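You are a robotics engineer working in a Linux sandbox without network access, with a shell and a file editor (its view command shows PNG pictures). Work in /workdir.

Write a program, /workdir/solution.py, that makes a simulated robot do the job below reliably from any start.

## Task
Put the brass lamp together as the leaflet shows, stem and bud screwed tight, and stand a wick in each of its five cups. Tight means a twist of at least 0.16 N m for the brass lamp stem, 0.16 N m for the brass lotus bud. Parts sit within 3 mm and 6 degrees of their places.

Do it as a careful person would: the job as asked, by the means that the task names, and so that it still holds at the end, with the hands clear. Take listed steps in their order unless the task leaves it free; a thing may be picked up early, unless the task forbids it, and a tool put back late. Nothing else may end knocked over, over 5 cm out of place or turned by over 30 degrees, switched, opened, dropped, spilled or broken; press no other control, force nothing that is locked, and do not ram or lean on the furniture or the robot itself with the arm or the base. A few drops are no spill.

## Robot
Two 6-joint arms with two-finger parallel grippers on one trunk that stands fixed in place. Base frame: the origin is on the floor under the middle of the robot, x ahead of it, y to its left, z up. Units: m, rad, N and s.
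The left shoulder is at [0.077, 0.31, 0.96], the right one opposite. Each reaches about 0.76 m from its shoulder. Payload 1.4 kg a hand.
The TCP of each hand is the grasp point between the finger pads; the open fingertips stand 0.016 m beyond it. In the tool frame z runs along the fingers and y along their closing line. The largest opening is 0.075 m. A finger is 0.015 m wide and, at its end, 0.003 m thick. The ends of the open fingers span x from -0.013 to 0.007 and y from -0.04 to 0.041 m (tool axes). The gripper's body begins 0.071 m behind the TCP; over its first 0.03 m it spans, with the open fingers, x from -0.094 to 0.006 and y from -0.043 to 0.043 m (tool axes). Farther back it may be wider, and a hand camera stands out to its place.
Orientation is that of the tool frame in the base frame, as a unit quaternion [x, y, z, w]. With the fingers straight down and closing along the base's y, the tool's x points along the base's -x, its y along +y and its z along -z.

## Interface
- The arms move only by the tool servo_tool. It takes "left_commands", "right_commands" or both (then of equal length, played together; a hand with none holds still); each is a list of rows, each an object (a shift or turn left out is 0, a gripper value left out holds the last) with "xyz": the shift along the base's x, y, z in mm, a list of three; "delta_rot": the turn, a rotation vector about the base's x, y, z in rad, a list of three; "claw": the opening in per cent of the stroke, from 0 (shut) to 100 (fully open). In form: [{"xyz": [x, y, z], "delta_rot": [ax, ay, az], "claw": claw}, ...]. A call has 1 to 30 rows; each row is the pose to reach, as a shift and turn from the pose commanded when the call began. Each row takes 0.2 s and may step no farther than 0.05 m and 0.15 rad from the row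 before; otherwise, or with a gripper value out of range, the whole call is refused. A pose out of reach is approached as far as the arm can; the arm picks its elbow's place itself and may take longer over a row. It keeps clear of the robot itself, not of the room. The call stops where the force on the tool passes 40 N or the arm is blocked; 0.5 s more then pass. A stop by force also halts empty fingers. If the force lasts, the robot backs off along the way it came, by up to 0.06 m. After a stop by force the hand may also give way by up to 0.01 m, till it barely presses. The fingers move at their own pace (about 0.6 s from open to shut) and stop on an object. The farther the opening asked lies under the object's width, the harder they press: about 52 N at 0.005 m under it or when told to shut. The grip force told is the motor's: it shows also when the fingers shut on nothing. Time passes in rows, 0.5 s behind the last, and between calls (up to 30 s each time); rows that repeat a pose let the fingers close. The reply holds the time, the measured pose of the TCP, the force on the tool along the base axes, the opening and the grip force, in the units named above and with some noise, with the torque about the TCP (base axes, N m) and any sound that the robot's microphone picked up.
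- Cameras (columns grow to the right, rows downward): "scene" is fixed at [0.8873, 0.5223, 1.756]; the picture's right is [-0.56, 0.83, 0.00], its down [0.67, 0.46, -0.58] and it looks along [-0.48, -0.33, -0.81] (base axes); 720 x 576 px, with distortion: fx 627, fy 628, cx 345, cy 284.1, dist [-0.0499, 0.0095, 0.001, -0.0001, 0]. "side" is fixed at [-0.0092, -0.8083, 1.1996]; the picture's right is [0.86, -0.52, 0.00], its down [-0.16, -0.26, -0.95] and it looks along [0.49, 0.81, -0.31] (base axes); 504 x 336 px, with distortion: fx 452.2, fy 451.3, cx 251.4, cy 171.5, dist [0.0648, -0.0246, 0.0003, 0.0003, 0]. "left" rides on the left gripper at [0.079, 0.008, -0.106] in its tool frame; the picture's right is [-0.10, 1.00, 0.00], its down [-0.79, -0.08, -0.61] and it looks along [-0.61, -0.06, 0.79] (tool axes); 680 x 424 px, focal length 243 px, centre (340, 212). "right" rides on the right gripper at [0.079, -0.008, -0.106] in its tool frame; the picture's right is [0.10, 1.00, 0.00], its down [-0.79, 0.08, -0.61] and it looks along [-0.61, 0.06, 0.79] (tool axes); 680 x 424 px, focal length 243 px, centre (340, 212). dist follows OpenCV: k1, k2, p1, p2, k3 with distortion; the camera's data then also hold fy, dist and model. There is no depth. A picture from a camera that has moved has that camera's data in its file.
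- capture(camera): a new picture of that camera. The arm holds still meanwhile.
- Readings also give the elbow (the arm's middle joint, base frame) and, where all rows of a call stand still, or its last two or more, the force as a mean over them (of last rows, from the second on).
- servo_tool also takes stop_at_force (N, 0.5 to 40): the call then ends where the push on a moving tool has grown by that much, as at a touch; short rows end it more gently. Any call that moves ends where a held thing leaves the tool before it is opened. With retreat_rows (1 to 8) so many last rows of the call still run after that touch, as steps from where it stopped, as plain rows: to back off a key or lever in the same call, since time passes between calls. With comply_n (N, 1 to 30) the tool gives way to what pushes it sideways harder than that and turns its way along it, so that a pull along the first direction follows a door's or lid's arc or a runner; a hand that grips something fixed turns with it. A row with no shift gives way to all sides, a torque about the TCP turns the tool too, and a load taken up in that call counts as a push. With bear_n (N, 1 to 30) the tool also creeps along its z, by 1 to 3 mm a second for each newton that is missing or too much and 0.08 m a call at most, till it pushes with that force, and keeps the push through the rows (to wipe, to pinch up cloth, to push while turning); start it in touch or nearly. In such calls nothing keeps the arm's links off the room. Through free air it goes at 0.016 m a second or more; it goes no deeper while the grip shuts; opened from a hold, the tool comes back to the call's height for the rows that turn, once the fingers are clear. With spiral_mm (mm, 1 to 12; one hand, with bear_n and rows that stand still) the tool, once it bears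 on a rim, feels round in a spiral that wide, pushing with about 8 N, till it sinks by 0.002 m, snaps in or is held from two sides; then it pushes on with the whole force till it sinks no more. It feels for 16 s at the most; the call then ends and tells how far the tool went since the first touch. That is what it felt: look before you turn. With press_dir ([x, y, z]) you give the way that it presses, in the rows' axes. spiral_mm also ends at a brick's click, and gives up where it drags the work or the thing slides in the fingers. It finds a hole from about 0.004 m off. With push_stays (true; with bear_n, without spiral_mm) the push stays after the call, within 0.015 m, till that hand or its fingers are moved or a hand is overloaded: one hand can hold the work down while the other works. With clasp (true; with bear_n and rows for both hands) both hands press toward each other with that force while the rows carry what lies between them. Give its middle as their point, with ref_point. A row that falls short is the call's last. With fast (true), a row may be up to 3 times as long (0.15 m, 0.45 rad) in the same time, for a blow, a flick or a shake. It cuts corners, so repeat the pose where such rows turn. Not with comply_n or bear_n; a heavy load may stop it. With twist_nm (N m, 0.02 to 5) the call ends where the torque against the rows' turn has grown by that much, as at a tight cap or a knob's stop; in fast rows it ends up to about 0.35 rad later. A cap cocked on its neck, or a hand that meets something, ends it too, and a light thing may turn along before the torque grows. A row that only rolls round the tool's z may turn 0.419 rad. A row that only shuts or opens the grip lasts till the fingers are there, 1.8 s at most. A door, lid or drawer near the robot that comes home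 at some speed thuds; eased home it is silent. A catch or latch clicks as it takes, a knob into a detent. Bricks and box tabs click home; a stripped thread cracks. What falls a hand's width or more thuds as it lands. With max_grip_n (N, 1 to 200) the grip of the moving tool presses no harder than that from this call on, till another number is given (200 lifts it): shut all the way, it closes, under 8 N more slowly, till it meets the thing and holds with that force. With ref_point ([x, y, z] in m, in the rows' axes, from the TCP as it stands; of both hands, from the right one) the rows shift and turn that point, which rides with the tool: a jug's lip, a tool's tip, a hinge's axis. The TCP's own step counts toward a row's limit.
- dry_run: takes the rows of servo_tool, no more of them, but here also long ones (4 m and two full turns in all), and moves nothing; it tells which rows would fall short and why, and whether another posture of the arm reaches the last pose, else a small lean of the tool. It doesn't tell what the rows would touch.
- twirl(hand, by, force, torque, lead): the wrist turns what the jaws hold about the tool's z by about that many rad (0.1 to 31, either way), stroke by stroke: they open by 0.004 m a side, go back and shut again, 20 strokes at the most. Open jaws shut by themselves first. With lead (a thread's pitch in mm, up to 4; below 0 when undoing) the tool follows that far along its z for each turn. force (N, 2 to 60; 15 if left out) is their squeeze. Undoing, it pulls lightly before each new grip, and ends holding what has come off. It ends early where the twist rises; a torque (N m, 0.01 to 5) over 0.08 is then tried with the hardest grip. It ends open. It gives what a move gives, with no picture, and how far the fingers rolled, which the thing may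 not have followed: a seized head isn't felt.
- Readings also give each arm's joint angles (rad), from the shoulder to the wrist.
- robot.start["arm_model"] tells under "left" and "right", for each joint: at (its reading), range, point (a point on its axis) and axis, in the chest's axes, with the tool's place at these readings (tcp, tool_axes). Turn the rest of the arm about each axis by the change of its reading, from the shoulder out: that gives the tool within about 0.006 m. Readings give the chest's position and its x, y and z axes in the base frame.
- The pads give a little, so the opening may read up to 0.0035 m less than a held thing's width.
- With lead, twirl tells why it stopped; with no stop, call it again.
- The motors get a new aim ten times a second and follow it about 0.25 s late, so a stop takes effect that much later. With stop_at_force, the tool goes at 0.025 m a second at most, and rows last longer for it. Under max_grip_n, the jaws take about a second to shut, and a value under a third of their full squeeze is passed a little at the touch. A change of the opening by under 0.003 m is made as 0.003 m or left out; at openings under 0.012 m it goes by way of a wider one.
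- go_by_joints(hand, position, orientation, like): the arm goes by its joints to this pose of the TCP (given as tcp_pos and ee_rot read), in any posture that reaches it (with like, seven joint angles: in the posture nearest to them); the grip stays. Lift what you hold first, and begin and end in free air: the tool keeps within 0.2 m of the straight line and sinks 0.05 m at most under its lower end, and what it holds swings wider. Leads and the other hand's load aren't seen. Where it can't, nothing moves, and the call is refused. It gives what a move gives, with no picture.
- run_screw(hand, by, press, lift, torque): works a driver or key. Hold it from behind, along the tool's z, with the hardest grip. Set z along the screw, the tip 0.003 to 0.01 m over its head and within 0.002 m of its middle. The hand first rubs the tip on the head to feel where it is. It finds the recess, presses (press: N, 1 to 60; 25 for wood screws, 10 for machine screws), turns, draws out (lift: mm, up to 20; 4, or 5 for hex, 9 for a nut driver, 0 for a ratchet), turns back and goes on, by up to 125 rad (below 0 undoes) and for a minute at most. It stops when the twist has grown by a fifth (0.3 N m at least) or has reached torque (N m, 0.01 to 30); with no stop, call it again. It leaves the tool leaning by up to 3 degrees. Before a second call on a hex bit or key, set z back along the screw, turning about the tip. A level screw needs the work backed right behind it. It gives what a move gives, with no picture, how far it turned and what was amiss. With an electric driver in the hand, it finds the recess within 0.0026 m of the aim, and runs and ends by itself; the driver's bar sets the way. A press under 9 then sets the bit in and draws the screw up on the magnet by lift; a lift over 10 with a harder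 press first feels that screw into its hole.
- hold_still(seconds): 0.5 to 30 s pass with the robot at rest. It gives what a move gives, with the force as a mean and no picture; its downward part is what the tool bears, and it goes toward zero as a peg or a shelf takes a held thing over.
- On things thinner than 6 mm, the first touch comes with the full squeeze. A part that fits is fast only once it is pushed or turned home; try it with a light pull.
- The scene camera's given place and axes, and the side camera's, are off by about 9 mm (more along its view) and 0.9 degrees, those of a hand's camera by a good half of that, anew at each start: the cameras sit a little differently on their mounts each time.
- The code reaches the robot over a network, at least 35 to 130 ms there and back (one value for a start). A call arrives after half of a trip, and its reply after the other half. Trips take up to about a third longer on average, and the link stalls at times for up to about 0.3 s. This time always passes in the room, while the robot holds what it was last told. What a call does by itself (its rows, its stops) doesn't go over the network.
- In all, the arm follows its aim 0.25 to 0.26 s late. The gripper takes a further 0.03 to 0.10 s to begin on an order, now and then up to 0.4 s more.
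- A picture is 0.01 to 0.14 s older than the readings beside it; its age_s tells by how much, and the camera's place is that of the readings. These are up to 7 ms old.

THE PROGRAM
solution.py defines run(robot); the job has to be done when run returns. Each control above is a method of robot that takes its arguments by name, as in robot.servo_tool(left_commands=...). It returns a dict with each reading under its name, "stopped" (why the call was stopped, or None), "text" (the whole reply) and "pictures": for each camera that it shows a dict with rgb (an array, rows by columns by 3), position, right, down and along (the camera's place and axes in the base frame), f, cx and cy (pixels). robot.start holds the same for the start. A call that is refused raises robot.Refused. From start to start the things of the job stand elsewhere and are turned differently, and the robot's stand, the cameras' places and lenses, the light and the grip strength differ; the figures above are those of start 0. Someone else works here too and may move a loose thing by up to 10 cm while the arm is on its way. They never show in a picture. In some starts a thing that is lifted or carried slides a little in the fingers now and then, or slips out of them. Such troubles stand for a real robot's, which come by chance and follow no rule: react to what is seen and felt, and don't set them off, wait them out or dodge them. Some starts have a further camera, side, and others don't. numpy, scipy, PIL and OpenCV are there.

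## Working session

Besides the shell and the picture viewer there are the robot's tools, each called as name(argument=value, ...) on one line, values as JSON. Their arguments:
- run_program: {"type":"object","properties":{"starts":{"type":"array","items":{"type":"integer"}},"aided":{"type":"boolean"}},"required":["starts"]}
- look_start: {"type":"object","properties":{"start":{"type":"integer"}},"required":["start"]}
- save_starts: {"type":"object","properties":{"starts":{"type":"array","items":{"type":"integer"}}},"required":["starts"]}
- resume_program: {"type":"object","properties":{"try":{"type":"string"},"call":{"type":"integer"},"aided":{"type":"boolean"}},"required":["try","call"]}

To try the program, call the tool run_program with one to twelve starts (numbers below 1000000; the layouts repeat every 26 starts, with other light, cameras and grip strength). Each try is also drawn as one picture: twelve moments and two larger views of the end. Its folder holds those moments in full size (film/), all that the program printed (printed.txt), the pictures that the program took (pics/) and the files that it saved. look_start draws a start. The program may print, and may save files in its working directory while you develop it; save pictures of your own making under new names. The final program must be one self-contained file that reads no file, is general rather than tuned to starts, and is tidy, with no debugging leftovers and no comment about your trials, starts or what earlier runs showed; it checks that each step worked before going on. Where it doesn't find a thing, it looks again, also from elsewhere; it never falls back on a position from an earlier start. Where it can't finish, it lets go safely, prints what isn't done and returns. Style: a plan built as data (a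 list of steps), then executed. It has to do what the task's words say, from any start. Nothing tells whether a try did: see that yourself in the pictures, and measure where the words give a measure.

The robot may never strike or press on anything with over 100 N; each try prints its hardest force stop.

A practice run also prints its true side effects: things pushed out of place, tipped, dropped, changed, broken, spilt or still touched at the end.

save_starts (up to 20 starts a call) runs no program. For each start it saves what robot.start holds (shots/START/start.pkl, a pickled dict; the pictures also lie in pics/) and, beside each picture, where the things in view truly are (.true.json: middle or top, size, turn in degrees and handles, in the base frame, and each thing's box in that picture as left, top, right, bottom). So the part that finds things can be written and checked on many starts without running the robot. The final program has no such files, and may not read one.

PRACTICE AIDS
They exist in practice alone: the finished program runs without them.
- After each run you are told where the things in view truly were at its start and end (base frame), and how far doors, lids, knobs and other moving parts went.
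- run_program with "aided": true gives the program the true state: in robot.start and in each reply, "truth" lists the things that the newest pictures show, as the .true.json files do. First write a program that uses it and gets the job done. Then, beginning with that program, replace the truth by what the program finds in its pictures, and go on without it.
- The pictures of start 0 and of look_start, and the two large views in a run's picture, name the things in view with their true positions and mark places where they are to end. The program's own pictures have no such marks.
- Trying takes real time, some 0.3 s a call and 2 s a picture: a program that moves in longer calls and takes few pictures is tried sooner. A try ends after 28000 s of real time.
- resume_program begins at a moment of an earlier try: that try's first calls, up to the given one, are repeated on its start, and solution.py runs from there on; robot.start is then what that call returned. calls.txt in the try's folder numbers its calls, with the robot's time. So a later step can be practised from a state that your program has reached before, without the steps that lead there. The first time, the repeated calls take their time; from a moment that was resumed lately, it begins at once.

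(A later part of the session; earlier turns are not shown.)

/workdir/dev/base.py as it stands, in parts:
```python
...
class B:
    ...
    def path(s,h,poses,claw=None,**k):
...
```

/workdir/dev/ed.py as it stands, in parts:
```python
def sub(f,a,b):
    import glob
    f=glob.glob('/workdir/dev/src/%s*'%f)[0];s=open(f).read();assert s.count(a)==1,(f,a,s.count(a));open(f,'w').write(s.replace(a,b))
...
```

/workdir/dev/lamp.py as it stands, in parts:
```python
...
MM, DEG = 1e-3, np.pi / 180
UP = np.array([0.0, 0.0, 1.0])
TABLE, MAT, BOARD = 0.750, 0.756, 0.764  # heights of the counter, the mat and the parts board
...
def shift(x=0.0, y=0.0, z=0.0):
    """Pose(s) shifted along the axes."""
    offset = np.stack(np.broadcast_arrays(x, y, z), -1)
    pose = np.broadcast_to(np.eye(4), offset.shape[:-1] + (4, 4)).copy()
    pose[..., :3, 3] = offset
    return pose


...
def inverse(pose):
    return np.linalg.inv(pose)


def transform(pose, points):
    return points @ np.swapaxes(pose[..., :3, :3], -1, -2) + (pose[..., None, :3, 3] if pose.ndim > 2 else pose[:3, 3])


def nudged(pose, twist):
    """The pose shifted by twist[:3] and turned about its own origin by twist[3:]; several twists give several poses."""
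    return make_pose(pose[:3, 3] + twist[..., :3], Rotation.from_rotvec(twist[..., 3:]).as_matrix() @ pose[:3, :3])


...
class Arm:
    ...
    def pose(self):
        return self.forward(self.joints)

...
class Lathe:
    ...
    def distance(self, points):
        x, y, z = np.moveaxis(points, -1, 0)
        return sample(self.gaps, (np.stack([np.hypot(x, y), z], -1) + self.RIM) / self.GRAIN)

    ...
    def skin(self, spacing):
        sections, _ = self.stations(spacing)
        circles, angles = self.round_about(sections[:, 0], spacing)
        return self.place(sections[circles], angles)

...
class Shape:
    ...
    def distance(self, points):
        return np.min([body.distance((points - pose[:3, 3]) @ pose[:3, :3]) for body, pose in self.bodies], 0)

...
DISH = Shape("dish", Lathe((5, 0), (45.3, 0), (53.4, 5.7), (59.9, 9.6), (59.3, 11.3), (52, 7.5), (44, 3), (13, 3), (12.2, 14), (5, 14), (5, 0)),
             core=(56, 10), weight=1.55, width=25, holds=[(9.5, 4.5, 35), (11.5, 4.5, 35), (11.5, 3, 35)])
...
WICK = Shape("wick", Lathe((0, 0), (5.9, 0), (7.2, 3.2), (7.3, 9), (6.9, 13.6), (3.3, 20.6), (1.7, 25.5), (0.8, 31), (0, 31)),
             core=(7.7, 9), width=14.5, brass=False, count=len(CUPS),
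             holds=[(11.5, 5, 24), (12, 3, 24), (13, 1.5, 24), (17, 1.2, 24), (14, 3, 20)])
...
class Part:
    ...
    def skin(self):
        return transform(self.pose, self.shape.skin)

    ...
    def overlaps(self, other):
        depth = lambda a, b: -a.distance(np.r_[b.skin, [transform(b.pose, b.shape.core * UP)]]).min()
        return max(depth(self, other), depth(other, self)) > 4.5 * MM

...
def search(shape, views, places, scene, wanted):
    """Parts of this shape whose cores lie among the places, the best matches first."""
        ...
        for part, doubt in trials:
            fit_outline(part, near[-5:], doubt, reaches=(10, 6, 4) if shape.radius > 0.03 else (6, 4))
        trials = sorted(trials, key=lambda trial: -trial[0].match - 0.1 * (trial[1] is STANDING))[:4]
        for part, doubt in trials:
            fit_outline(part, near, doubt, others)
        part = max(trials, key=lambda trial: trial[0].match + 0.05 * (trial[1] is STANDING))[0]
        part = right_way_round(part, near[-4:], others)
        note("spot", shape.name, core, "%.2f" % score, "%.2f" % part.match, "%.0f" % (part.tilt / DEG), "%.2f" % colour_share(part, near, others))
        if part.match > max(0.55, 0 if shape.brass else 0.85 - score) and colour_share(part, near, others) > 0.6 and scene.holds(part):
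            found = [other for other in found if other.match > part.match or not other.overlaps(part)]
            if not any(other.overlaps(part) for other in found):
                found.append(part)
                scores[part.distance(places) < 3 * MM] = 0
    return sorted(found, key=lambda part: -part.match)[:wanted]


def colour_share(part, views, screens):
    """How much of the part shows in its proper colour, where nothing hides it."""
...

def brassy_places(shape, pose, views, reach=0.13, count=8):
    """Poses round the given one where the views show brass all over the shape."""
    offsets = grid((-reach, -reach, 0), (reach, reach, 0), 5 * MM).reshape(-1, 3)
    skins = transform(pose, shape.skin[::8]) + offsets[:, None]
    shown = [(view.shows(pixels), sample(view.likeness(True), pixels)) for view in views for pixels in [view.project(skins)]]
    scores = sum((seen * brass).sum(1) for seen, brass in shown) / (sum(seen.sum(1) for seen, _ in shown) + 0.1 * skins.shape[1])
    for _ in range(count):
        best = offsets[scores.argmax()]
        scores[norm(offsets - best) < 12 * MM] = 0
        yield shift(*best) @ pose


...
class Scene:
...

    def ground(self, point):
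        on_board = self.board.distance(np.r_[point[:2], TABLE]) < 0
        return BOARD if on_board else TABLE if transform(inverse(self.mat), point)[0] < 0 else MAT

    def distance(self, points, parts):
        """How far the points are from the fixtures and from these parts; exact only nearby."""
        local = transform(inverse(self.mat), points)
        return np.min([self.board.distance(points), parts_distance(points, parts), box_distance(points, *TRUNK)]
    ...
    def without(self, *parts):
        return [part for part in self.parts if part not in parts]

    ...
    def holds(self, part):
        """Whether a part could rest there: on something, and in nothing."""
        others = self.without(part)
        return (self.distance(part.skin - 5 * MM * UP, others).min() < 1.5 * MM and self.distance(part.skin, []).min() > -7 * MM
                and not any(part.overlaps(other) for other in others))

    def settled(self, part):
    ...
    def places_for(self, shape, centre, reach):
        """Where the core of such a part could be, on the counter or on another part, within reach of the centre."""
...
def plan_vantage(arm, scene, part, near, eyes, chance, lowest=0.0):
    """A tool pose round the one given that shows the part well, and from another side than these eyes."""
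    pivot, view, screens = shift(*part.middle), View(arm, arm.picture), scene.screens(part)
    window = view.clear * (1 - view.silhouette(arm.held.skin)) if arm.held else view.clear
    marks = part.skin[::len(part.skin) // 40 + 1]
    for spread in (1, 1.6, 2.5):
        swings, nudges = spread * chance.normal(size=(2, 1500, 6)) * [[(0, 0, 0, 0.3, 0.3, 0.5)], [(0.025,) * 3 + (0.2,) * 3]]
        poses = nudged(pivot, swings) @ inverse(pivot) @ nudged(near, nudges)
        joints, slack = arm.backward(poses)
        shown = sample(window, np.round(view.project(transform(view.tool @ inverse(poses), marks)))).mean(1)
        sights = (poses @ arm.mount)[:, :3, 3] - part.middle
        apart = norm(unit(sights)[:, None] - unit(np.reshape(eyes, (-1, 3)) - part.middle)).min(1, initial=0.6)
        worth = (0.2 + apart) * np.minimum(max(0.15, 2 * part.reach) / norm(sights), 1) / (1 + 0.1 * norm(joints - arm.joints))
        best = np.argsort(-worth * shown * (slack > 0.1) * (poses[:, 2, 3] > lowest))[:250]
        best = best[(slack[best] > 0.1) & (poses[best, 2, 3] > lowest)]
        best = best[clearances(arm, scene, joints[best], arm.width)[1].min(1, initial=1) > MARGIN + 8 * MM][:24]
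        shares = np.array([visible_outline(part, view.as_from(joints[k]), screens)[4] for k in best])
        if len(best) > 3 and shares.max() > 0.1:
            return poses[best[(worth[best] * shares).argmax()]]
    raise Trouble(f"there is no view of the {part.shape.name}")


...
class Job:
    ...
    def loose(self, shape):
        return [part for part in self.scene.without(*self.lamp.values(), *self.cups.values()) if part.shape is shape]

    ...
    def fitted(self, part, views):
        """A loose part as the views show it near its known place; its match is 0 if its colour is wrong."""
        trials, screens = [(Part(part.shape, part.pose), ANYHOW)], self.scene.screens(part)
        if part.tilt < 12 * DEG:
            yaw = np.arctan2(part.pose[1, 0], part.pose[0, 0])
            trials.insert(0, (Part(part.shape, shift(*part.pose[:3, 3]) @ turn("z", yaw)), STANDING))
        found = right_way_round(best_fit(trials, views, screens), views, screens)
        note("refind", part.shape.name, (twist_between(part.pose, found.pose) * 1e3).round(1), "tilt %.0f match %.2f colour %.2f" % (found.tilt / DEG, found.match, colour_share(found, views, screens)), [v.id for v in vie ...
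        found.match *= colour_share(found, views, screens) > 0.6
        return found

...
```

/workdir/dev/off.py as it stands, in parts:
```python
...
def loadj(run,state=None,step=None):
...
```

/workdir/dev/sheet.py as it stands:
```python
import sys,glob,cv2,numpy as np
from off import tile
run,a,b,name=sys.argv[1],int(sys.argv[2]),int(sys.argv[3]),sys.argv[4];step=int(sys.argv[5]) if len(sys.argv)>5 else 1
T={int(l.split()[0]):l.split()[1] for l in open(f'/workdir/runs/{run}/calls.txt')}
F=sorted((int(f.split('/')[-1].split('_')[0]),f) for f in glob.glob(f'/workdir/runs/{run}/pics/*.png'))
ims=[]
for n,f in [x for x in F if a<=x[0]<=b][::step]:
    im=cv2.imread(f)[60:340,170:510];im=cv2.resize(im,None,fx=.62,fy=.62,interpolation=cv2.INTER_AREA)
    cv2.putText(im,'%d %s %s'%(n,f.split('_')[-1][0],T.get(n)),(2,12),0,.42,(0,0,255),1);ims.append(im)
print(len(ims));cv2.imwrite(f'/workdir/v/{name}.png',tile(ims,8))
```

```bash
cd /workdir/dev; cat miss.py; echo ------; cat cases.py; echo ------; cat x_dish.py; echo -----; cat build.py; echo ----; cat ed.py; echo ----; cat scoop1.py; echo; cat surv.py
```

```text
from off import *
import lamp
VERB=os.environ.get('V')
for d in sorted(glob.glob('/workdir/runs/case_*')):
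    run=os.path.basename(d)
    if len(sys.argv)>1 and not any(a in run for a in sys.argv[1:]): continue
    L,job,V=loadj(run,step=0);name,t=pickle.load(open(d+'/truth.pkl','rb'));sh=SH[name];sc=job.scene;c=np.array(t['centre'])
    for p in job.loose(sh): sc.parts.remove(p)
    if hasattr(sc,'mind_leaflet') and os.environ.get('NEW'): exec(os.environ['NEW'])
    if VERB: lamp.note=lambda *w:print('      ',*w)
    ends=[k for k in range(2,len(V)+1,2) if all(v.shows(v.project(c[None]))[0] for v in V[k-2:k])][:int(os.environ.get("N",2))];out=[]
    for k in ends:
        t0=time.time();f=search(sh,V[max(k-8,0):k],sc.places_for(sh,c+(.02,-.03,0),.1),sc,1)
        out.append('%d:'%k+(' '.join('%.0fmm t%.0f m%.2f'%(norm(p.middle-c)*1e3,p.tilt/DEG,p.match) for p in f) or '-')+' (%.0fs)'%(time.time()-t0))
    print(run,'tilt',t['tilt'],' | '.join(out),flush=True)
------
# collect lost-part cases (few views each) into cases.pkl
from off import *
C=[('027_start79','wick',211,(0.403,0.299,0.756)),('027_start83','wick',161,(0.363,0.43,0.759)),('027_start92','dish',21,(0.435,0.347,0.757)),('027_start86','ring',111,(0.459,0.113,0.784)),
('027_start90','ring',82,(0.553,0.042,0.794)),('027_start86','dish',20,None),('027_start102','stem',29,(0.581,-0.028,0.775)),('027_start78','wick',206,None),('027_start84','wick',215,None)]
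for run,name,v0,c in C:
    L=pickle.load(open(f'/workdir/runs/{run}/log.pkl','rb'));call=L['views'][v0]['call']
    st=max((f for f in glob.glob(f'/workdir/runs/{run}/state_*') if int(f.split('_')[-1][:-4])<call),key=lambda f:int(f.split('_')[-1][:-4]))
    T=[]
    for e in L['views'][v0:v0+8]:
        T=[t for t in L['calls'][e['call']-1][2].get('truth') or [] if name in t['name']]
        if c: T=[t for t in T if norm(np.array(t['centre'])-c)<.01]
        elif name=='wick': T=[t for t in T if .79<t['centre'][2]<.82]
        if T: break
    print(run,name,v0,st.split('/')[-1],len(L['views']),[(t['centre'],t['yaw'],t['tilt']) for t in T])
    keep=dict(L,views=L['views'][v0:v0+44]);keep['calls']=[(n,None,{'truth':o.get('truth')}) for n,k,o in L['calls'][:keep['views'][-1]['call']+1]]
    d=f'/workdir/runs/case_{run[9:]}_{name}';os.makedirs(d,exist_ok=True);pickle.dump(keep,open(d+'/log.pkl','wb'));os.system(f'cp {st} {d}/state_s0_0.pkl');pickle.dump((name,T[0] if T else None),open(d+'/truth.pkl','wb'))
    del L
------
BEAR=[200,290,130,340,70]
def drop_in(job,b):
    ring=job.lamp[RING];free=[c for c in range(5) if c not in job.cups]
    arm=job.fetch(WICK,list(ring.pose@CUP_FLOORS[free]))
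    gaps=[ring.pose@turn('z',(36+72*k)*DEG)@shift(36*MM) for k in range(5)]
    g=max(gaps,key=lambda p:(p[:2,3]-ring.pose[:2,3])@[np.cos(b*DEG),np.sin(b*DEG)])
    for up in (0.01,0.025,0.04,0.06,0.08):
        with suppress(Trouble):
            pose=plan_giving(arm,job.scene,[shift(z=up)@g])[1];break
    job.travel(arm,shift(z=LIFT)@pose);arm.follow(straight(arm.pose,pose,6*MM))
    job.lost.append(arm.held.moved(arm.pose));arm.held=None;arm.bear(0,arm.width+FINGER_ROOM);job.lift(arm);arm.look()
    note('DROPPED',b,up,truth_of(job))
def truth_of(job):
    d=job.lamp[DISH].middle;out=[]
    for t in job.arms[0].robot.truth or []:
        if 'wick' in t['name'] and abs(t['centre'][2]-.924)>.001:
            v=np.array(t['centre'])-d;out.append('r%.0f b%.0f z%.3f tilt %s'%(1e3*norm(v[:2]),np.arctan2(v[1],v[0])/DEG%360,t['centre'][2],t.get('tilt')))
    return out
def main(robot):
    first,job=restore(robot)
    for b in BEAR:
        note('STEP cycle',b,'t=%s'%(_CALLS[-1][2].get('time') if _CALLS else 0))
        if not carry_out(job,'drop',drop_in,b): note('FAILED',truth_of(job));return
        checkpoint('d%d'%b,(first,job))
    for step in PLAN[first:]:
        if not carry_out(job,*step): note('FAILED',truth_of(job));return
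    note('DONE')
ATTEMPTS=7
run=guarded(main)
-----
import sys,glob,base64,pickle,zlib,re
# build.py [lib | x_foo.py [state.pkl]]  -> solution.py ; no args = the clean program
src=''.join(open(f).read() for f in sorted(glob.glob('/workdir/dev/src/*.py')))
open('/workdir/dev/lamp.py','w').write(src)
if len(sys.argv)==1:
    src=src.replace('def note(*words):\n    """Hook for tracing."""\n\n\n','')
    src=re.sub(r'(?m)^ +note\(.*\n','',src)
    assert 'note' not in src and '.id' not in src
    compile(src,'solution.py','exec')
elif sys.argv[1]!='lib':
    src+='\n'+open('/workdir/dev/harness.py').read()
    if len(sys.argv)>2: src+='\nSTATE=%r\n'%base64.b85encode(zlib.compress(open(sys.argv[2],'rb').read())).decode()
    src+='\n'+open(sys.argv[1]).read()
if len(sys.argv)<2 or sys.argv[1]!='lib': open('/workdir/solution.py','w').write(src)
----
def sub(f,a,b):
    import glob
    f=glob.glob('/workdir/dev/src/%s*'%f)[0];s=open(f).read();assert s.count(a)==1,(f,a,s.count(a));open(f,'w').write(s.replace(a,b))
def between(f,a,z,b):
    "replace from the start of a up to the start of z"
    import glob
    f=glob.glob('/workdir/dev/src/%s*'%f)[0];s=open(f).read();assert s.count(a)==1,(f,a,s.count(a));i=s.index(a);j=s.index(z,i+1);open(f,'w').write(s[:i]+b+s[j:])
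----
from off import *
import sys
rng=np.random.default_rng(0)
for run in sys.argv[1:]:
    job=hz()[1](open(glob.glob(f'/workdir/runs/{run}/state_s12_*.pkl')[0],'rb').read(),None)[1];sc=job.scene
    for w in job.loose(WICK): sc.parts.remove(w)
    dish=job.lamp[DISH];print(run,dish.pose[:3,3])
    for b in np.arange(0,360,30)*DEG:
      out=[]
      for _ in range(2):
        while 1:
            r=rng.uniform(21,37);h=rng.uniform(0,360)
            core=transform(dish.pose,np.array([r*np.cos(b),r*np.sin(b),10.3])*MM)
            w=Part(WICK,shift(*core)@turn('z',b+h*DEG)@turn('y',92*DEG)@shift(z=-WICK.core))
            if dish.distance(w.skin).min()>-1*MM: break
        sc.parts.append(w);t=time.time();R=plan_rescue(job.arms,sc,w);t=time.time()-t;sc.parts.remove(w)
        if not R.arm: out.append('r%2.0f h%3.0f none'%(r,h)+' '*60);continue
        c,rad=arm_spheres(R.arm,R.arm.backward(R.take[None])[0],R.opening)
        out.append('r%2.0f h%3.0f %s c%4.1f az%4.0f el%3.0f tilt%3.0f skew%3.0f op%2.0f oth%3.0f dish%3.0f %.1fs'%(r,h,R.arm.name[0],R.cost,np.arctan2(R.take[1,2],R.take[0,2])/DEG,np.arcsin(-R.take[2,2])/DEG,np.arcsin(R.take[2,1])/DEG,np.arcsin(R.take[:3,1]@w.pose[:3,2])/DEG,R.opening*1e3,1e3*(parts_distance(c,sc.without(dish))-rad).min(),1e3*(dish.distance(c)-rad).min(),t))
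      print('%3.0f'%(b/DEG),' | '.join(out))

# replay the surveys of logged runs and compare with the truth
import sys,pickle,os
import lamp
from lamp import *
from off import true_parts,num
for run in sys.argv[1:]:
    f='/tmp/short_%s.pkl'%run
    if not os.path.exists(f):
        L=pickle.load(open(f'/workdir/runs/{run}/log.pkl','rb'));L['views']=L['views'][:17];L['calls']=L['calls'][:36];pickle.dump(L,open(f,'wb'))
    L=pickle.load(open(f,'rb'))
    class R:
        Refused=KeyError
        def __init__(s): s.start=dict(L['start'],pictures=L['cams']);s.i=0;s.v=0
        def servo_tool(s,**k): s.i+=1;return L['calls'][s.i-1][2]
        def capture(s,camera):
            s.i+=1;s.v+=1;d=L['views'][s.v-1];return dict(pictures={camera:dict(d['pic'],rgb=cv2.imdecode(d['png'],1))})
    job=Job(R());job.survey();T=true_parts(num(run));o=[]
    for p in job.scene.parts: o.append('%s %.0f/%.2f'%(p.shape.name[0],min(norm(p.middle-t.middle) for t in T if t.shape is p.shape)*1e3,p.match))
    print(run,len(o),' '.join(o),flush=True)
```

```bash
cd /workdir/runs/029_start4; ls | head -30; grep -v "^move\|^approach" printed.txt | cut -c1-220 | head -150
```

```text
calls.txt
film
film.png
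log.pkl
out.txt
pics
printed.txt
solution.py
state_d130_167.pkl
state_d200_17.pkl
state_d290_85.pkl
drop: there is no free path
drop: the hand is blocked
drop: the hand is blocked
drop: the hand is blocked
drop: there is no free path
drop: there is no view of the wick
drop: there is no view of the wick
drop: there is no view of the wick
```

```bash
cd /workdir/dev; cp -r src src_bak10; cat > /tmp/e1.py <<'EOF'
import sys; sys.path.insert(0,'/workdir/dev')
from ed import *
sub('65','''    for spread in (1, 1.6, 2.5):
''','''    for spread, back in ((1, 0), (1.6, 0), (2.5, 0), (1.6, 0.06), (2.5, 0.12)):
''')
sub('65','''nudged(near, nudges)''','''nudged(shift(z=back / 2) @ near @ shift(z=-back), nudges)''')
sub('50','''    def ground(self, point):
''','''    def ground(self, point):
        """The height of the level surface under a point."""
        for dish in (part for part in self.parts if part.shape is DISH):
            x, y, z = transform(inverse(dish.pose), point)
            if np.hypot(x, y) < 44 * MM and 0.5 * MM < z < 40 * MM:
                return dish.pose[2, 3] + 3 * MM
''')
sub('50','''        others = self.without(part)
        return (self.distance(part.skin - 5 * MM * UP, others).min() < 1.5 * MM and self.distance(part.skin, []).min() > -7 * MM
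                and not any(part.overlaps(other) for other in others))
''','''        others, sunk = self.without(part), max(TABLE - part.skin[:, 2].min(), -self.board.distance(part.skin).min())
        return (self.distance(part.skin - 5 * MM * UP, others).min() < 1.5 * MM and sunk < 7 * MM
                and not any(part.overlaps(other) for other in others))
''')
sub('50','''and colour_share(part, near, others) > 0.6 and scene.holds(part):''','''and has_its_colour(part, near, others) and scene.holds(part):''')
sub('50','''def brassy_places(''','''def has_its_colour(part, views, screens):
    """Glare may bleach a part, so less is asked of one whose outline is plain."""
    return colour_share(part, views, screens) > min(0.6, 1.35 - part.match)


def brassy_places(''')
sub('70','''        found.match *= colour_share(found, views, screens) > 0.6
''','''        found.match *= has_its_colour(found, views, screens)
''')
EOF
python /tmp/e1.py; python build.py lib; cat off.py; export OMP_NUM_THREADS=1 OPENBLAS_NUM_THREADS=1; (python miss.py 102 78 79 83 84 > /tmp/m1.txt 2>&1 &) ; python miss.py 86 90 92; sleep 5; cat /tmp/m1.txt
```

```text
# offline helpers: rebuild arms and views from a run's log
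import sys,pickle,glob,json,time
sys.path.insert(0,'/workdir/dev')
import lamp
from lamp import *
np.set_printoptions(precision=3,suppress=True,linewidth=200)
class Fake:
    def __init__(s,start): s.start=start
def load(run,calibrated=False):
    L=pickle.load(open(f'/workdir/runs/{run}/log.pkl','rb'))
    st=dict(L['start']);st['pictures']=L['cams']
    rob=Fake(st);arms={h:Arm(rob,h) for h in('left','right')}
    V=[]
    for i,d in enumerate(L['views']):
        a=arms[d['hand']]
        v=View(a,dict(d['pic'],rgb=cv2.imdecode(d['png'],1)));v.reading=d['reading'];v.width=d['width'];v.id=i;v.call=d['call'];V.append(v)
        if calibrated: a.offset=d['offset'].copy();a.mount=d['mount'].copy()
    return L,arms,V
def save(name,rgb): cv2.imwrite(f'/workdir/v/{name}.png',np.ascontiguousarray(rgb[...,::-1] if rgb.ndim==3 else rgb))
def tile(ims,cols):
    h=max(i.shape[0] for i in ims);w=max(i.shape[1] for i in ims)
    ims=[cv2.copyMakeBorder(i if i.ndim==3 else np.dstack([i]*3),0,h-i.shape[0]+2,0,w-i.shape[1]+2,0) for i in ims]
    while len(ims)%cols: ims.append(np.zeros_like(ims[0]))
    return np.vstack([np.hstack(ims[i:i+cols]) for i in range(0,len(ims),cols)])
def truth(n):
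    out=[];on=False
    for l in open('/workdir/layouts.txt'):
        if l.startswith('=='): on=int(l.split()[1])==n%26
        elif on:
            nm=l[3:26].strip();c=eval(l[l.index('('):l.index(')')+1]);r=l[l.index(')')+1:]
            r=r[r.index(']')+1:].split() if ']' in r else ['0','0']
            out.append((nm,np.array(c),float(r[0]),float(r[1])))
    return out
import os
RUNS=['006_start4','006_start6']+sorted(os.path.basename(r) for r in glob.glob('/workdir/runs/007*'))
def num(run): return int(run.split('start')[1])
def loadc(run):
    L,arms,V=load(run);c=pickle.load(open(f'/workdir/dev/cal_{run}.pkl','rb'))
    for h,a in arms.items(): a.offset,a.mount=c[0][h]
    for v,t in zip(V,c[1]): v.tweak=t
    for v in V: v.update()
    return L,arms,V
SH={s.name:s for s in(FOOT,DISH,STEM,RING,BUD,WICK)}
def true_parts(n):
    out=[]
    for nm,c,yaw,tilt in truth(n):
        for k,s in SH.items():
            if k in nm and 'switch' not in nm:
                out.append(Part(s,shift(*c)@turn('z',yaw*DEG)@turn('x',tilt*DEG)@shift(*-s.middle)))
    return out
def draw(part,v,others=(),size=220,pad=1.25):
    pts,px,out,wo,_=visible_outline(part,v,others);c=v.project(part.middle)
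    R=max(abs(v.project(transform(part.pose,part.shape.skin))-c).max()*pad,8);s=size/2/R
    im=cv2.warpAffine(v.rgb,np.array([[s,0,size/2-s*c[0]],[0,s,size/2-s*c[1]]]),(size,size),flags=cv2.INTER_CUBIC)
    for p in px: cv2.circle(im,tuple(np.int32(((p-c)*s+size/2)*16)),14,(0,0,255),-1,cv2.LINE_AA,4)
    cv2.putText(im,'%d %.2f'%(getattr(v,'id',0),part.match),(2,12),0,.4,(255,0,0));return im
def hz():
    src=open('/workdir/dev/harness.py').read();src=src[src.index('_POINTS={}'):];g=vars(lamp);g['Spy']=Fake;g['pickle']=pickle;exec(src,g);return g['freeze'],g['thaw']
def loadr(run,state):
    L=pickle.load(open(f'/workdir/runs/{run}/log.pkl','rb'));S=hz()[1](open(state,'rb').read(),None);arms=S[0];V=[]
    for i,d in enumerate(L['views']):
        a=arms[d['hand']];v=View(a,dict(d['pic'],rgb=cv2.imdecode(d['png'],1)));v.reading=d['reading'];v.width=d['width'];v.id=i;v.call=d['call'];v.update();V.append(v)
    return L,S,V
def crop(v,c,R,size=300):
    c=v.project(c);s=size/2/R
    return cv2.warpAffine(v.rgb,np.array([[s,0,size/2-s*c[0]],[0,s,size/2-s*c[1]]]),(size,size),flags=cv2.INTER_CUBIC)
def axial(part,v,rmax,z0,z1,s=6,over=True):
    "picture resampled on the plane through the part's axis that faces the camera; profile drawn on the right half"
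    e=transform(inverse(part.pose),v.eye);b=np.arctan2(e[1],e[0])+np.pi/2
    r,z=np.meshgrid(np.arange(-rmax,rmax,1/s),np.arange(z1,z0,-1/s))
    px=v.project(transform(part.pose,np.dstack([r*np.cos(b),r*np.sin(b),z]).reshape(-1,3)*MM)).reshape(r.shape+(2,))
    im=cv2.remap(v.rgb,px.astype(np.float32),None,cv2.INTER_CUBIC)
    pts=part.shape.outline(e,.5*MM)[0];n=np.array([e[0],e[1],0]);q=(e+(pts-e)*((e@n)/((e-pts)@n))[:,None])/MM
    for x,y in zip(q[:,0]*np.cos(b)+q[:,1]*np.sin(b),q[:,2]):
        if over: cv2.circle(im,(int((x+rmax)*s*16),int((z1-y)*s*16)),9,(0,0,255),-1,cv2.LINE_AA,4)
    for y in range(int(np.ceil(z0/10)*10),int(z1),10): cv2.putText(im,'-%d'%y,(0,int((z1-y)*s)+4),0,.35,(255,255,255))
    return im
def loadj(run,state=None,step=None):
    "log, job (state after step), views"
    d=f'/workdir/runs/{run}';L=pickle.load(open(d+'/log.pkl','rb'))
    f=state or glob.glob(f'{d}/state_s{step}_*.pkl')[0];job=hz()[1](open(f,'rb').read(),None)[1];arms={a.name:a for a in job.arms};V=[]
    for i,e in enumerate(L['views']):
        a=arms[e['hand']];h=a.held;a.held=e['held'] and Part(SH[e['held'][0]],e['held'][1])
        v=View(a,dict(e['pic'],rgb=cv2.imdecode(e['png'],1)));a.held=h;v.reading=e['reading'];v.width=e['width'];v.id=i;v.call=e['call'];v.update();V.append(v)
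        v.truth=L['calls'][e['call']-1][2].get('truth')
    return L,job,V
def drawm(part,v,others=(),size=300,pad=1.25,reach=2):
    "outline coloured by whether an edge was found: green hit, red miss"
    pts,px,out,wo,_=visible_outline(part,v,others);c=v.project(part.middle)
    R=min(max(abs(v.project(part.skin)-c).max()*pad,8),300);s=size/2/R
    im=cv2.warpAffine(v.rgb,np.array([[s,0,size/2-s*c[0]],[0,s,size/2-s*c[1]]]),(size,size),flags=cv2.INTER_CUBIC if s>1 else cv2.INTER_AREA)
    if len(pts):
        miss,plain=find_edges(v,px,out,reach,part.shape.brass);h=np.minimum(plain/.04,1)*np.clip(2-abs(miss)/.7,0,1)
        for p,k,w in zip(px,h,wo): cv2.circle(im,tuple(np.int32(((p-c)*s+size/2)*16)),16 if w>.5 else 8,(0,160,0) if k>.5 else (255,0,255),-1,cv2.LINE_AA,4)
        cv2.putText(im,'%d %.2f n%d'%(v.id,h@wo/wo.sum(),wo.sum()),(2,12),0,.45,(0,0,255))
    return im
def whole_of(job,shapes=None):
    ps=[p for p in job.lamp.values() if p.shape is not RING and(shapes is None or p.shape in shapes)]
    return Part(Shape("lamp",[(p.shape.bodies[0][0],shift(z=job.height_of(p.shape))) for p in ps],core=(0,0)),job.lamp[FOOT].pose)
def scatter(x,y,c=None,title='',ylim=None,xlim=None,size=(330,190)):
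    w,h=size;im=np.full((h,w,3),255,np.uint8);x,y=np.asarray(x,float),np.asarray(y,float);xl=xlim or(x.min(),x.max()+1e-9);yl=ylim or(y.min(),y.max()+1e-9)
    X=lambda v:int(28+(v-xl[0])/(xl[1]-xl[0])*(w-34));Y=lambda v:int(h-14-(v-yl[0])/(yl[1]-yl[0])*(h-26))
    for v in np.linspace(*yl,5): cv2.line(im,(28,Y(v)),(w,Y(v)),(220,220,220));cv2.putText(im,'%.3g'%v,(0,Y(v)+3),0,.32,(0,0,0))
    for v in np.linspace(*xl,4): cv2.putText(im,'%.3g'%v,(X(v)-14,h-2),0,.32,(0,0,0))
    P=[(220,0,0),(0,0,220),(0,150,0),(200,120,0),(160,0,160),(0,160,160)]
    for k,(a,b) in enumerate(zip(x,y)): cv2.circle(im,(X(a),Y(np.clip(b,*yl))),1,P[int(c[k])%6] if c is not None else P[0],-1)
    cv2.putText(im,title,(34,9),0,.36,(0,0,0));return im
def load3(run):
    L,arms,V=load(run);c=pickle.load(open(f'/workdir/dev/cal3_{run}.pkl','rb'))
    for h,a in arms.items(): a.offset,a.mount,a.stand=c[0][h]
    for v,t in zip(V,c[1]): v.tweak=t
    for v,e in zip(V,L['views']):
        v.held=e.get('held') and Part(SH[e['held'][0]],e['held'][1]);v.update()
    D=pickle.load(open(f'/workdir/dev/det3_{run}.pkl','rb'));S=Scene(D[-2][1],D[-1][1]);S.parts=[Part(SH[n],p,m) for n,p,m in D[:-2]]
    return L,arms,V,S
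def along(position, axis):
    axis = unit(np.asarray(axis, float))
    return shift(*position) @ turn("z", np.arctan2(axis[1], axis[0])) @ turn("y", np.arccos(np.clip(axis[2], -1, 1)))
case_86_dish tilt 18 2:- (0s) | 4:5mm t18 m0.90 (1s)
case_86_ring tilt 141 2:- (12s) | 6:- (32s)
case_90_ring tilt 30 2:- (14s) | 4:- (26s)
case_92_dish tilt 0 2:- (0s) | 6:4mm t1 m0.87 (1s)
case_102_stem tilt 101 2:1mm t100 m0.95 (2s) | 4:1mm t100 m0.95 (4s)
case_78_wick tilt 79 2:5mm t67 m0.77 (3s) | 4:5mm t80 m0.86 (2s)
case_79_wick tilt 94 16:6mm t113 m0.69 (6s) | 18:2mm t89 m0.93 (1s)
case_83_wick tilt 94 22:- (9s) | 42:135mm t34 m0.77 (4s)
case_84_wick tilt 94 2:- (3s) | 4:23mm t34 m0.71 (5s)
```

```bash
cd /workdir/runs/029_start4; grep -v "^move\|^approach" out.txt | cut -c1-200 | tail -120
```

```text
[89] spot wick [0.4275 0.2652 0.9207] 0.24 0.57 44 0.36
[89] spot wick [0.4163 0.1801 0.786 ] 0.24 0.88 120 0.79
[89] seek wick [0.4169 0.2157 0.9127] [(array([0.4117, 0.1816, 0.8027]), np.float64(0.88))]
[89] move left [0.15 0.56 1.07] 3
[91] move right [0.4057 0.1554 0.8542] 2
[94] move right [0.3988 0.1493 0.8575] 2
[96] refind wick [  6.2  -4.1  -0.  261.9 897.6 374.7] tilt 166 match 0.69 colour 0.83 [22, 23]
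[96] move right [0.4051 0.1267 0.842 ] 2
[99] move right [0.3771 0.1438 0.84  ] 2
[101] refind wick [  4.1  -4.    0.1 210.1 775.2 199.8] tilt 165 match 0.74 colour 0.83 [22, 23, 24, 25]
[101] lamp [-1.5  3.3  1.1 -0.3  0.2 -2.2] match 0.90 [22, 23, 24, 25]
[101] ring [ -0.6  -0.2   0.6   3.5   1.3 -10.1] match 0.77
[101] route wick right 16.4 [ 0.009  0.81   0.586  0.    -0.009  0.003] 25 rescue
[101] move right [0.3956 0.1299 0.8322] 2
[103] refind wick [  1.1   0.1   0.9  56.5 -24.1  11.6] tilt 162 match 0.71 colour 0.78 [22, 23, 24, 25, 26]
[104] approach [ 0.9  1.1 -4.3 -2.8  5.7 -2. ]
[105] approach [-0.7  0.2 -3.5 -5.   3.   0.8]
[106] approach [-1.2 -0.7 -2.9 -8.2  6.4  0.3]
[107] gripped wick 12.2 [ 3.1  0.3  2.6  8.5 -3.2 -8.6]
[109] move right [ 0.3598 -0.0124  0.822 ] 2
[112] held wick [ 0.5  0.2  0.4 -2.3 -2.3  4.8] match 0.33 w 12.8 [27]
[113] approach [ 0.4  0.3  0.2  1.3 -3.6 -0.2]
[114] down [-0.6 -0.3  0.5 -2.7  5.9 -2.9] rise 4.0
[117] move right [0.3571 0.0355 0.8105] 3
[120] move right [ 0.3282 -0.0358  0.8217] 3
[122] refind wick [  -11.4    13.5    -4.5 -1665.  -1480.4  1850.7] tilt 98 match 0.95 colour 0.98 [28, 29]
[122] route wick right 15.0 [ 1.    -0.    -0.    -0.013  0.     0.012] 24 relay
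[122] move right [ 0.3597 -0.0151  0.8334] 2
[124] refind wick [ 0.3  1.4 -0.2 -7.3 -4.4 -1.1] tilt 97 match 0.97 colour 0.99 [28, 29, 30]
[125] approach [ 1.8 -0.8  0.1 -2.6  1.8 -1.5]
[126] approach [-0.8  0.8  0.5  3.6 -3.7  0. ]
[127] approach [-0.1 -0.1 -0.2 -5.   4.2 -2.1]
[128] gripped wick 13.6 [-1.1  0.5 -0.9  2.6 -3.1 -3. ]
[130] move right [ 0.353  -0.0062  0.8232] 2
[132] held wick [ 0.1  0.7 -0.2 -3.7  3.6 13. ] match 0.83 w 13.6 [31]
[133] approach [ 0.3  0.3 -0.3  2.2 -2.3  2.8]
[134] down [-0.  -0.2 -1.2  1.2 -1.2  0.3] rise 0.0
[137] move right [ 0.15 -0.56  1.07] 2
[139] move left [ 0.3111 -0.0273  0.8056] 3
[143] move left [ 0.3392 -0.0634  0.8031] 2
[145] refind wick [  -0.7    1.4    3.4  115.9 -115.9  -20.3] tilt 99 match 0.96 colour 0.99 [32, 33]
[145] route wick right 12.2 [ 0.707 -0.    -0.707 -0.012  0.     0.018] 24 relay
[145] TROUBLE drop there is no free path
[149] move left [ 0.3668 -0.0408  0.8012] 2
[151] move left [0.3165 0.0109 0.8202] 2
[153] refind wick [ 0.5 -0.9  1.4 -6.6  6.3  3.3] tilt 99 match 0.95 colour 0.99 [34, 35]
[153] route wick left 11.5 [ 0.866 -0.    -0.5   -0.011  0.     0.024] 24 
[153] move left [ 0.32   -0.0371  0.8184] 3
[155] refind wick [-0.8  0.1  0.7 -3.8  4.3 -1.1] tilt 99 match 0.97 colour 0.99 [34, 35, 36]
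[156] approach [ 0.1 -0.2 -1.2 -0.7 -0.6  0.8]
[157] approach [ 0.3  0.2 -1.3  0.2 -0.5 -0.5]
[158] gripped wick 12.5 [ 0.6  0.1  1.5  4.3 -4.4 -4.4]
[160] move left [0.3897 0.2496 0.9829] 3
[167] DROPPED 130 0.01 ['r32 b107 z0.811 tilt 1']
[167] checkpoint d130
[167] STEP cycle 340 t=None
[167] move left [0.3958 0.1704 0.987 ] 3
[169] move left [0.4543 0.1986 0.9904] 2
[171] spot wick [0.4023 0.2534 0.801 ] 0.40 0.85 115 0.75
[171] seek wick [0.4146 0.2186 0.9138] [(array([0.409 , 0.2565, 0.7965]), np.float64(0.85))]
[171] move left [0.15 0.56 1.07] 3
[172] move right [0.311  0.2444 0.8795] 3
[175] move right [0.3775 0.0738 0.8841] 3
[177] refind wick [  -1.    -7.1   -5.8 1132.5 -391.2  458.9] tilt 57 match 0.75 colour 0.85 [40, 41]
[177] move right [0.3659 0.1762 0.9756] 3
[179] move right [0.347  0.1693 0.8514] 3
[181] refind wick [  -1.9   -5.7   -4.6 1025.2 -406.6  406.7] tilt 61 match 0.73 colour 0.78 [40, 41, 42, 43]
[181] lamp [-0.5 -2.3 -1.5  1.6  0.6  1.5] match 0.90 [40, 41, 42, 43]
[181] ring [ 1.4  1.7  0.7  3.4  1.4 40.9] match 0.85
[181] route wick left 16.8 [ 0.769 -0.056  0.637 -0.011  0.     0.004] 26 rescue
[181] move right [ 0.15 -0.56  1.07] 2
[183] move left [0.3562 0.2146 0.8273] 4
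[186] refind wick [   2.5    2.7   -2.7  473.4 -471.5   51.9] tilt 23 match 0.79 colour 0.79 [40, 41, 42, 43, 44]
[187] approach [  2.3  11.1 -12.9 -24.7  34.   25.6]
[187] TROUBLE drop the hand is blocked
[192] move left [0.15 0.56 1.07] 4
[194] move right [0.352  0.1499 0.844 ] 2
[197] move right [0.3575 0.1582 0.8639] 2
[199] refind wick [  1.8  -4.3  -1.2  54.8 -75.6  12.5] tilt 18 match 0.71 colour 0.78 [45, 46]
[199] move right [0.3342 0.157  0.8323] 2
[201] move right [0.2966 0.1946 0.8978] 3
[204] refind wick [   4.4   -1.7   -1.5  239.5 -230.    19.2] tilt 5 match 0.83 colour 0.83 [45, 46, 47, 48]
[204] lamp [ 5.4 -1.5  1.4 -1.   3.   0.7] match 0.90 [45, 46, 47, 48]
[204] ring [-1.2 -0.3  1.4  2.8 -0.1 80.6] match 0.77
[204] route wick right 24.3 [ 0.95  -0.069 -0.305 -0.01   0.001  0.015] 26 rescue
[204] move right [0.3574 0.211  0.8279] 3
[207] refind wick [-1.9 -0.1  1.6 82.9 -5.4 -1.4] tilt 0 match 0.92 colour 0.84 [45, 46, 47, 48, 49]
[208] approach [  6.5  -5.2  -4.3  -7.4   8.4 -17.9]
[208] TROUBLE drop the hand is blocked
[213] move right [0.3461 0.1937 0.8701] 2
[215] move right [0.3342 0.2168 0.8511] 2
[217] refind wick [ 1.2  6.7 -1.9 -0.5  0.5 -0.2] tilt 0 match 0.91 colour 0.79 [50, 51]
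[217] lamp [-5.7  4.5 -1.   3.9 -0.3  1.1] match 0.83 [50, 51]
[217] ring [   0.2    0.3    0.5    3.7    1.  -174. ] match 0.84
[217] route wick right 13.5 [ 0.745 -0.527 -0.408 -0.008  0.005  0.017] 26 rescue
[217] move right [0.3458 0.2431 0.8308] 3
[219] refind wick [ 1.2  3.3 -0.4 -0.2 -0.1  0. ] tilt 0 match 0.89 colour 0.91 [50, 51, 52]
[220] approach [  9.3  -2.8 -12.1  -1.5  32.6  20.4]
[220] TROUBLE drop the hand is blocked
[225] TROUBLE drop there is no free path
[240] seek wick [0.4014 0.2563 0.7575] []
[240] seek wick [0.4008 0.252  0.7575] []
[240] seek wick [0.4143 0.2194 0.7981] []
[240] seek wick [0.3798 0.2157 0.7575] []
[240] move right [ 0.15 -0.56  1.07] 4
[242] move left [0.4266 0.2231 1.0006] 3
[244] move left [0.4002 0.2018 0.9833] 2
[246] spot wick [0.4239 0.2516 0.8085] 0.31 0.84 38 0.92
[246] spot wick [0.4114 0.2441 0.8285] 0.30 0.80 40 0.90
[246] spot wick [0.4139 0.2666 0.7835] 0.29 0.86 110 0.87
[246] seek wick [0.4145 0.2192 0.9126] [(array([0.4097, 0.2633, 0.7991]), np.float64(0.86))]
[246] move left [0.3646 0.1227 0.8924] 3
[248] TROUBLE drop there is no view of the wick
[252] move left [0.3257 0.1848 0.8108] 2
[254] move left [0.4178 0.1043 0.9036] 2
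[256] refind wick [  -2.     1.    -1.9  132.1 -377.  -309.5] tilt 87 match 0.72 colour 0.75 [56, 57]
[256] TROUBLE drop there is no view of the wick
[260] move left [0.3404 0.1566 0.8277] 2
[263] TROUBLE drop there is no view of the wick
[267] FAILED ['r36 b100 z0.810 tilt 0']
```

```bash
cd /workdir/dev; export OMP_NUM_THREADS=1 OPENBLAS_NUM_THREADS=1; cat > /tmp/t29.py <<'EOF'
import sys; sys.path.insert(0,'/workdir/dev')
from off import *
import lamp
L,job,V=loadj('029_start4',state='/workdir/runs/029_start4/state_d130_167.pkl');sc=job.scene
print(len(V),job.lamp[DISH].pose[:3,3],[p.middle for p in job.loose(WICK)])
if len(sys.argv)>1: lamp.note=lambda *w:print('      ',*w)
for ids in ([38,39],[40,41],[40,41,42,43],[45,46],[45,46,47,48],[50,51],[54,55],[56,57],[20,21],[22,23],[22,23,24,25],[2,3],[4,5]):
    vs=[V[i] for i in ids];T=[t for t in vs[-1].truth or [] if 'wick' in t['name'] and .79<t['centre'][2]<.83]
    if not T: print(ids,'no truth');continue
    c=np.array(T[0]['centre']);t0=time.time()
    f=search(WICK,vs,sc.places_for(WICK,c,.1),sc,1)
    print(ids,c,T[0]['tilt'],[(((p.middle-c)*1e3).round(0),round(p.tilt/DEG),round(p.match,2)) for p in f],'%.0fs'%(time.time()-t0))
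EOF
python /tmp/t29.py
```

```text
59 [0.415 0.219 0.792] []
[38, 39] [0.406 0.249 0.811] 1 [(array([-6.,  4.,  1.]), 0, np.float64(0.9))] 1s
[40, 41] [0.406 0.249 0.811] 1 [(array([-6., -0., -2.]), 0, np.float64(0.89))] 0s
[40, 41, 42, 43] [0.406 0.249 0.811] 1 [(array([-7., -0., -2.]), 0, np.float64(0.94))] 1s
[45, 46] [0.406 0.244 0.81 ] 0 [(array([-7.,  4., -1.]), 0, np.float64(0.93))] 0s
[45, 46, 47, 48] [0.406 0.244 0.81 ] 0 [(array([-6.,  4., -1.]), 0, np.float64(0.95))] 1s
[50, 51] [0.408 0.254 0.81 ] 0 [(array([-8.,  1., -1.]), 0, np.float64(0.91))] 0s
[54, 55] [0.408 0.255 0.81 ] 0 [(array([-7.,  2.,  3.]), 0, np.float64(0.94))] 1s
[56, 57] [0.408 0.255 0.81 ] 0 [(array([-8.,  3.,  4.]), 0, np.float64(0.91))] 0s
[20, 21] [0.412 0.178 0.811] 0 [(array([-6.,  5.,  2.]), 0, np.float64(0.88))] 2s
[22, 23] [0.412 0.178 0.811] 0 [(array([-4.,  7., -3.]), 36, np.float64(0.75))] 2s
[22, 23, 24, 25] [0.412 0.178 0.811] 0 [(array([-8.,  4., -1.]), 0, np.float64(0.96))] 1s
[2, 3] [0.403 0.202 0.801] 94 [] 2s
[4, 5] [0.403 0.202 0.801] 94 [(array([-7.,  5.,  5.]), 94, np.float64(0.89))] 1s
```

```bash
cd /workdir/dev; export OMP_NUM_THREADS=1 OPENBLAS_NUM_THREADS=1; cat blk.py; sed -n 200,225p ../runs/029_start4/calls.txt | cut -c1-200; python sheet.py 029_start4 44 53 s29
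```

```text
from off import *
L,job,V=loadj('029_start4',state='/workdir/runs/029_start4/state_d130_167.pkl');sc=job.scene;arms={a.name:a for a in job.arms}
n=len(HAND_SPHERES);grp=np.array(['tip' if s[4] and s[3]==0 else 'root' if s[4] else 'house' if s[3]==7 else 'stalk' for s in HAND_SPHERES]+['cam']*4+['arm']*7)
for c,h in [(35,'right'),(36,'right'),(37,'right'),(104,'right'),(106,'right'),(187,'left'),(208,'right'),(220,'right')]:
    rep=L['calls'][c-1][2];a=arms[h];a.take_reading(rep)
    T=next(x[2]['truth'] for x in L['calls'][c-1::-1] if x[2].get('truth') and any('foot' in t['name'] for t in x[2]['truth']))
    ce,ra=arm_spheres(a,a.joints[None],a.width);ce=ce[0]
    vi=max(i for i,v in enumerate(V) if v.call<c);v=V[vi];col=job.column();col=best_fit([(col,STANDING)],V[vi-2:vi+1],[],FAR_REACHES)
    d=col.pose[:3,3]-np.r_[job.lamp[FOOT].pose[:2,3],TABLE];P=[p.moved(shift(*d)) for p in [*job.lamp.values(),*job.cups.values()]]
    out=[]
    for g in ('tip','root','house','stalk','cam','arm'):
        m=grp==g;gs={p.shape.name+str(i):(p.distance(ce[m])-ra[m]).min() for i,p in enumerate(P)};gs['fix']=(sc.distance(ce[m],[])-ra[m]).min()
        k=min(gs,key=gs.get);out.append('%s:%s %.1f'%(g,k,gs[k]*1e3))
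    print(c,h,'el %.0f az %.0f tilt %.0f'%(np.arcsin(-a.pose[2,2])/DEG,np.arctan2(a.pose[1,2],a.pose[0,2])/DEG,np.arcsin(a.pose[2,1])/DEG),' '.join(out),a.force,a.moment,'lamp %.2f'%col.match,(d*1e3).round(0),'eye z %.3f'%(a.pose@a.mount)[2,3])
save('s1',tile([V[i].rgb[::1,::1][0:300,140:540] for i in (10,26,44,49,52,40,41,45,46,50,51,56)],4))
200 413.1 s servo_tool
201 413.2 s capture
202 418.4 s servo_tool
203 418.6 s capture
204 422.7 s servo_tool
205 423.7 s servo_tool
206 424.6 s servo_tool
207 426.6 s servo_tool
208 430.8 s servo_tool
209 430.9 s capture
210 433.6 s servo_tool
211 433.7 s capture
212 436.3 s servo_tool
213 436.4 s capture
214 439.6 s servo_tool
215 442.0 s servo_tool
216 444.3 s servo_tool
217 444.5 s capture
218 445.6 s servo_tool
219 446.7 s servo_tool
220 449.1 s servo_tool
221 449.3 s capture
222 452.2 s servo_tool
223 452.4 s capture
224 462.5 s servo_tool
225 467.4 s servo_tool
0Traceback (most recent call last):
  File "/workdir/dev/sheet.py", line 10, in <module>
    print(len(ims));cv2.imwrite(f'/workdir/v/{name}.png',tile(ims,8))
                                                         ~~~~^^^^^^^
  File "/workdir/dev/off.py", line 21, in tile
    h=max(i.shape[0] for i in ims);w=max(i.shape[1] for i in ims)
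ValueError: max() iterable argument is empty
```

```bash
cd /workdir/dev; export OMP_NUM_THREADS=1 OPENBLAS_NUM_THREADS=1; python blk.py
```

```text
35 right el 26 az 9 tilt -0 tip:dish1 5.4 root:dish1 7.9 house:ring3 10.4 stalk:fix 41.2 cam:fix 10.1 arm:fix 36.3 [-7.2 -9.   2.7] [ 0.47 -0.68 -0.07] lamp 0.80 [-2. -1. -1.] eye z 0.789
36 right el 27 az 10 tilt 0 tip:dish1 5.8 root:dish1 8.3 house:ring3 10.5 stalk:fix 43.1 cam:fix 12.2 arm:fix 37.4 [-9.3 -8.7  3.5] [ 0.44 -0.7  -0.12] lamp 0.80 [-2. -1. -1.] eye z 0.791
37 right el 27 az 10 tilt 0 tip:dish1 2.3 root:dish1 4.8 house:ring3 10.0 stalk:fix 39.6 cam:fix 8.8 arm:fix 34.4 [-9.7 -9.4  5.2] [ 0.49 -0.77 -0.09] lamp 0.80 [-2. -1. -1.] eye z 0.787
104 right el 30 az 80 tilt -0 tip:dish1 3.3 root:dish1 7.4 house:ring3 10.8 stalk:fix 35.2 cam:fix 5.6 arm:bud4 44.7 [-5.2 -8.8  3.8] [ 0.56 -0.4  -0.18] lamp 0.85 [ 1. -2. -0.] eye z 0.798
106 right el 29 az 80 tilt -0 tip:dish1 2.0 root:dish1 5.9 house:ring3 9.4 stalk:fix 33.2 cam:fix 3.5 arm:ring3 44.6 [-5.  -8.5  4.2] [ 0.62 -0.35 -0.05] lamp 0.85 [ 1. -2. -0.] eye z 0.796
187 left el 19 az 38 tilt 19 tip:stem2 1.0 root:stem2 6.8 house:wick6 3.6 stalk:fix 38.8 cam:fix 7.7 arm:ring3 44.0 [-13.9  -8.8  10.6] [ 0.33 -0.61 -0.3 ] lamp 0.65 [4. 2. 2.] eye z 0.789
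208 right el 20 az 41 tilt -19 tip:dish1 -0.7 root:dish1 5.7 house:ring3 10.0 stalk:fix 35.0 cam:fix 5.1 arm:fix 28.3 [-6.8 -6.9  2.6] [ 0.24 -0.45 -0.04] lamp 0.79 [ 3. -5. -1.] eye z 0.786
220 right el 22 az 9 tilt 18 tip:stem2 11.7 root:ring3 12.5 house:ring3 3.7 stalk:fix 45.3 cam:fix 11.0 arm:fix 31.7 [-8.6 -8.6  3.7] [ 0.24 -0.61 -0.36] lamp 0.81 [-3.  3. -2.] eye z 0.791
```

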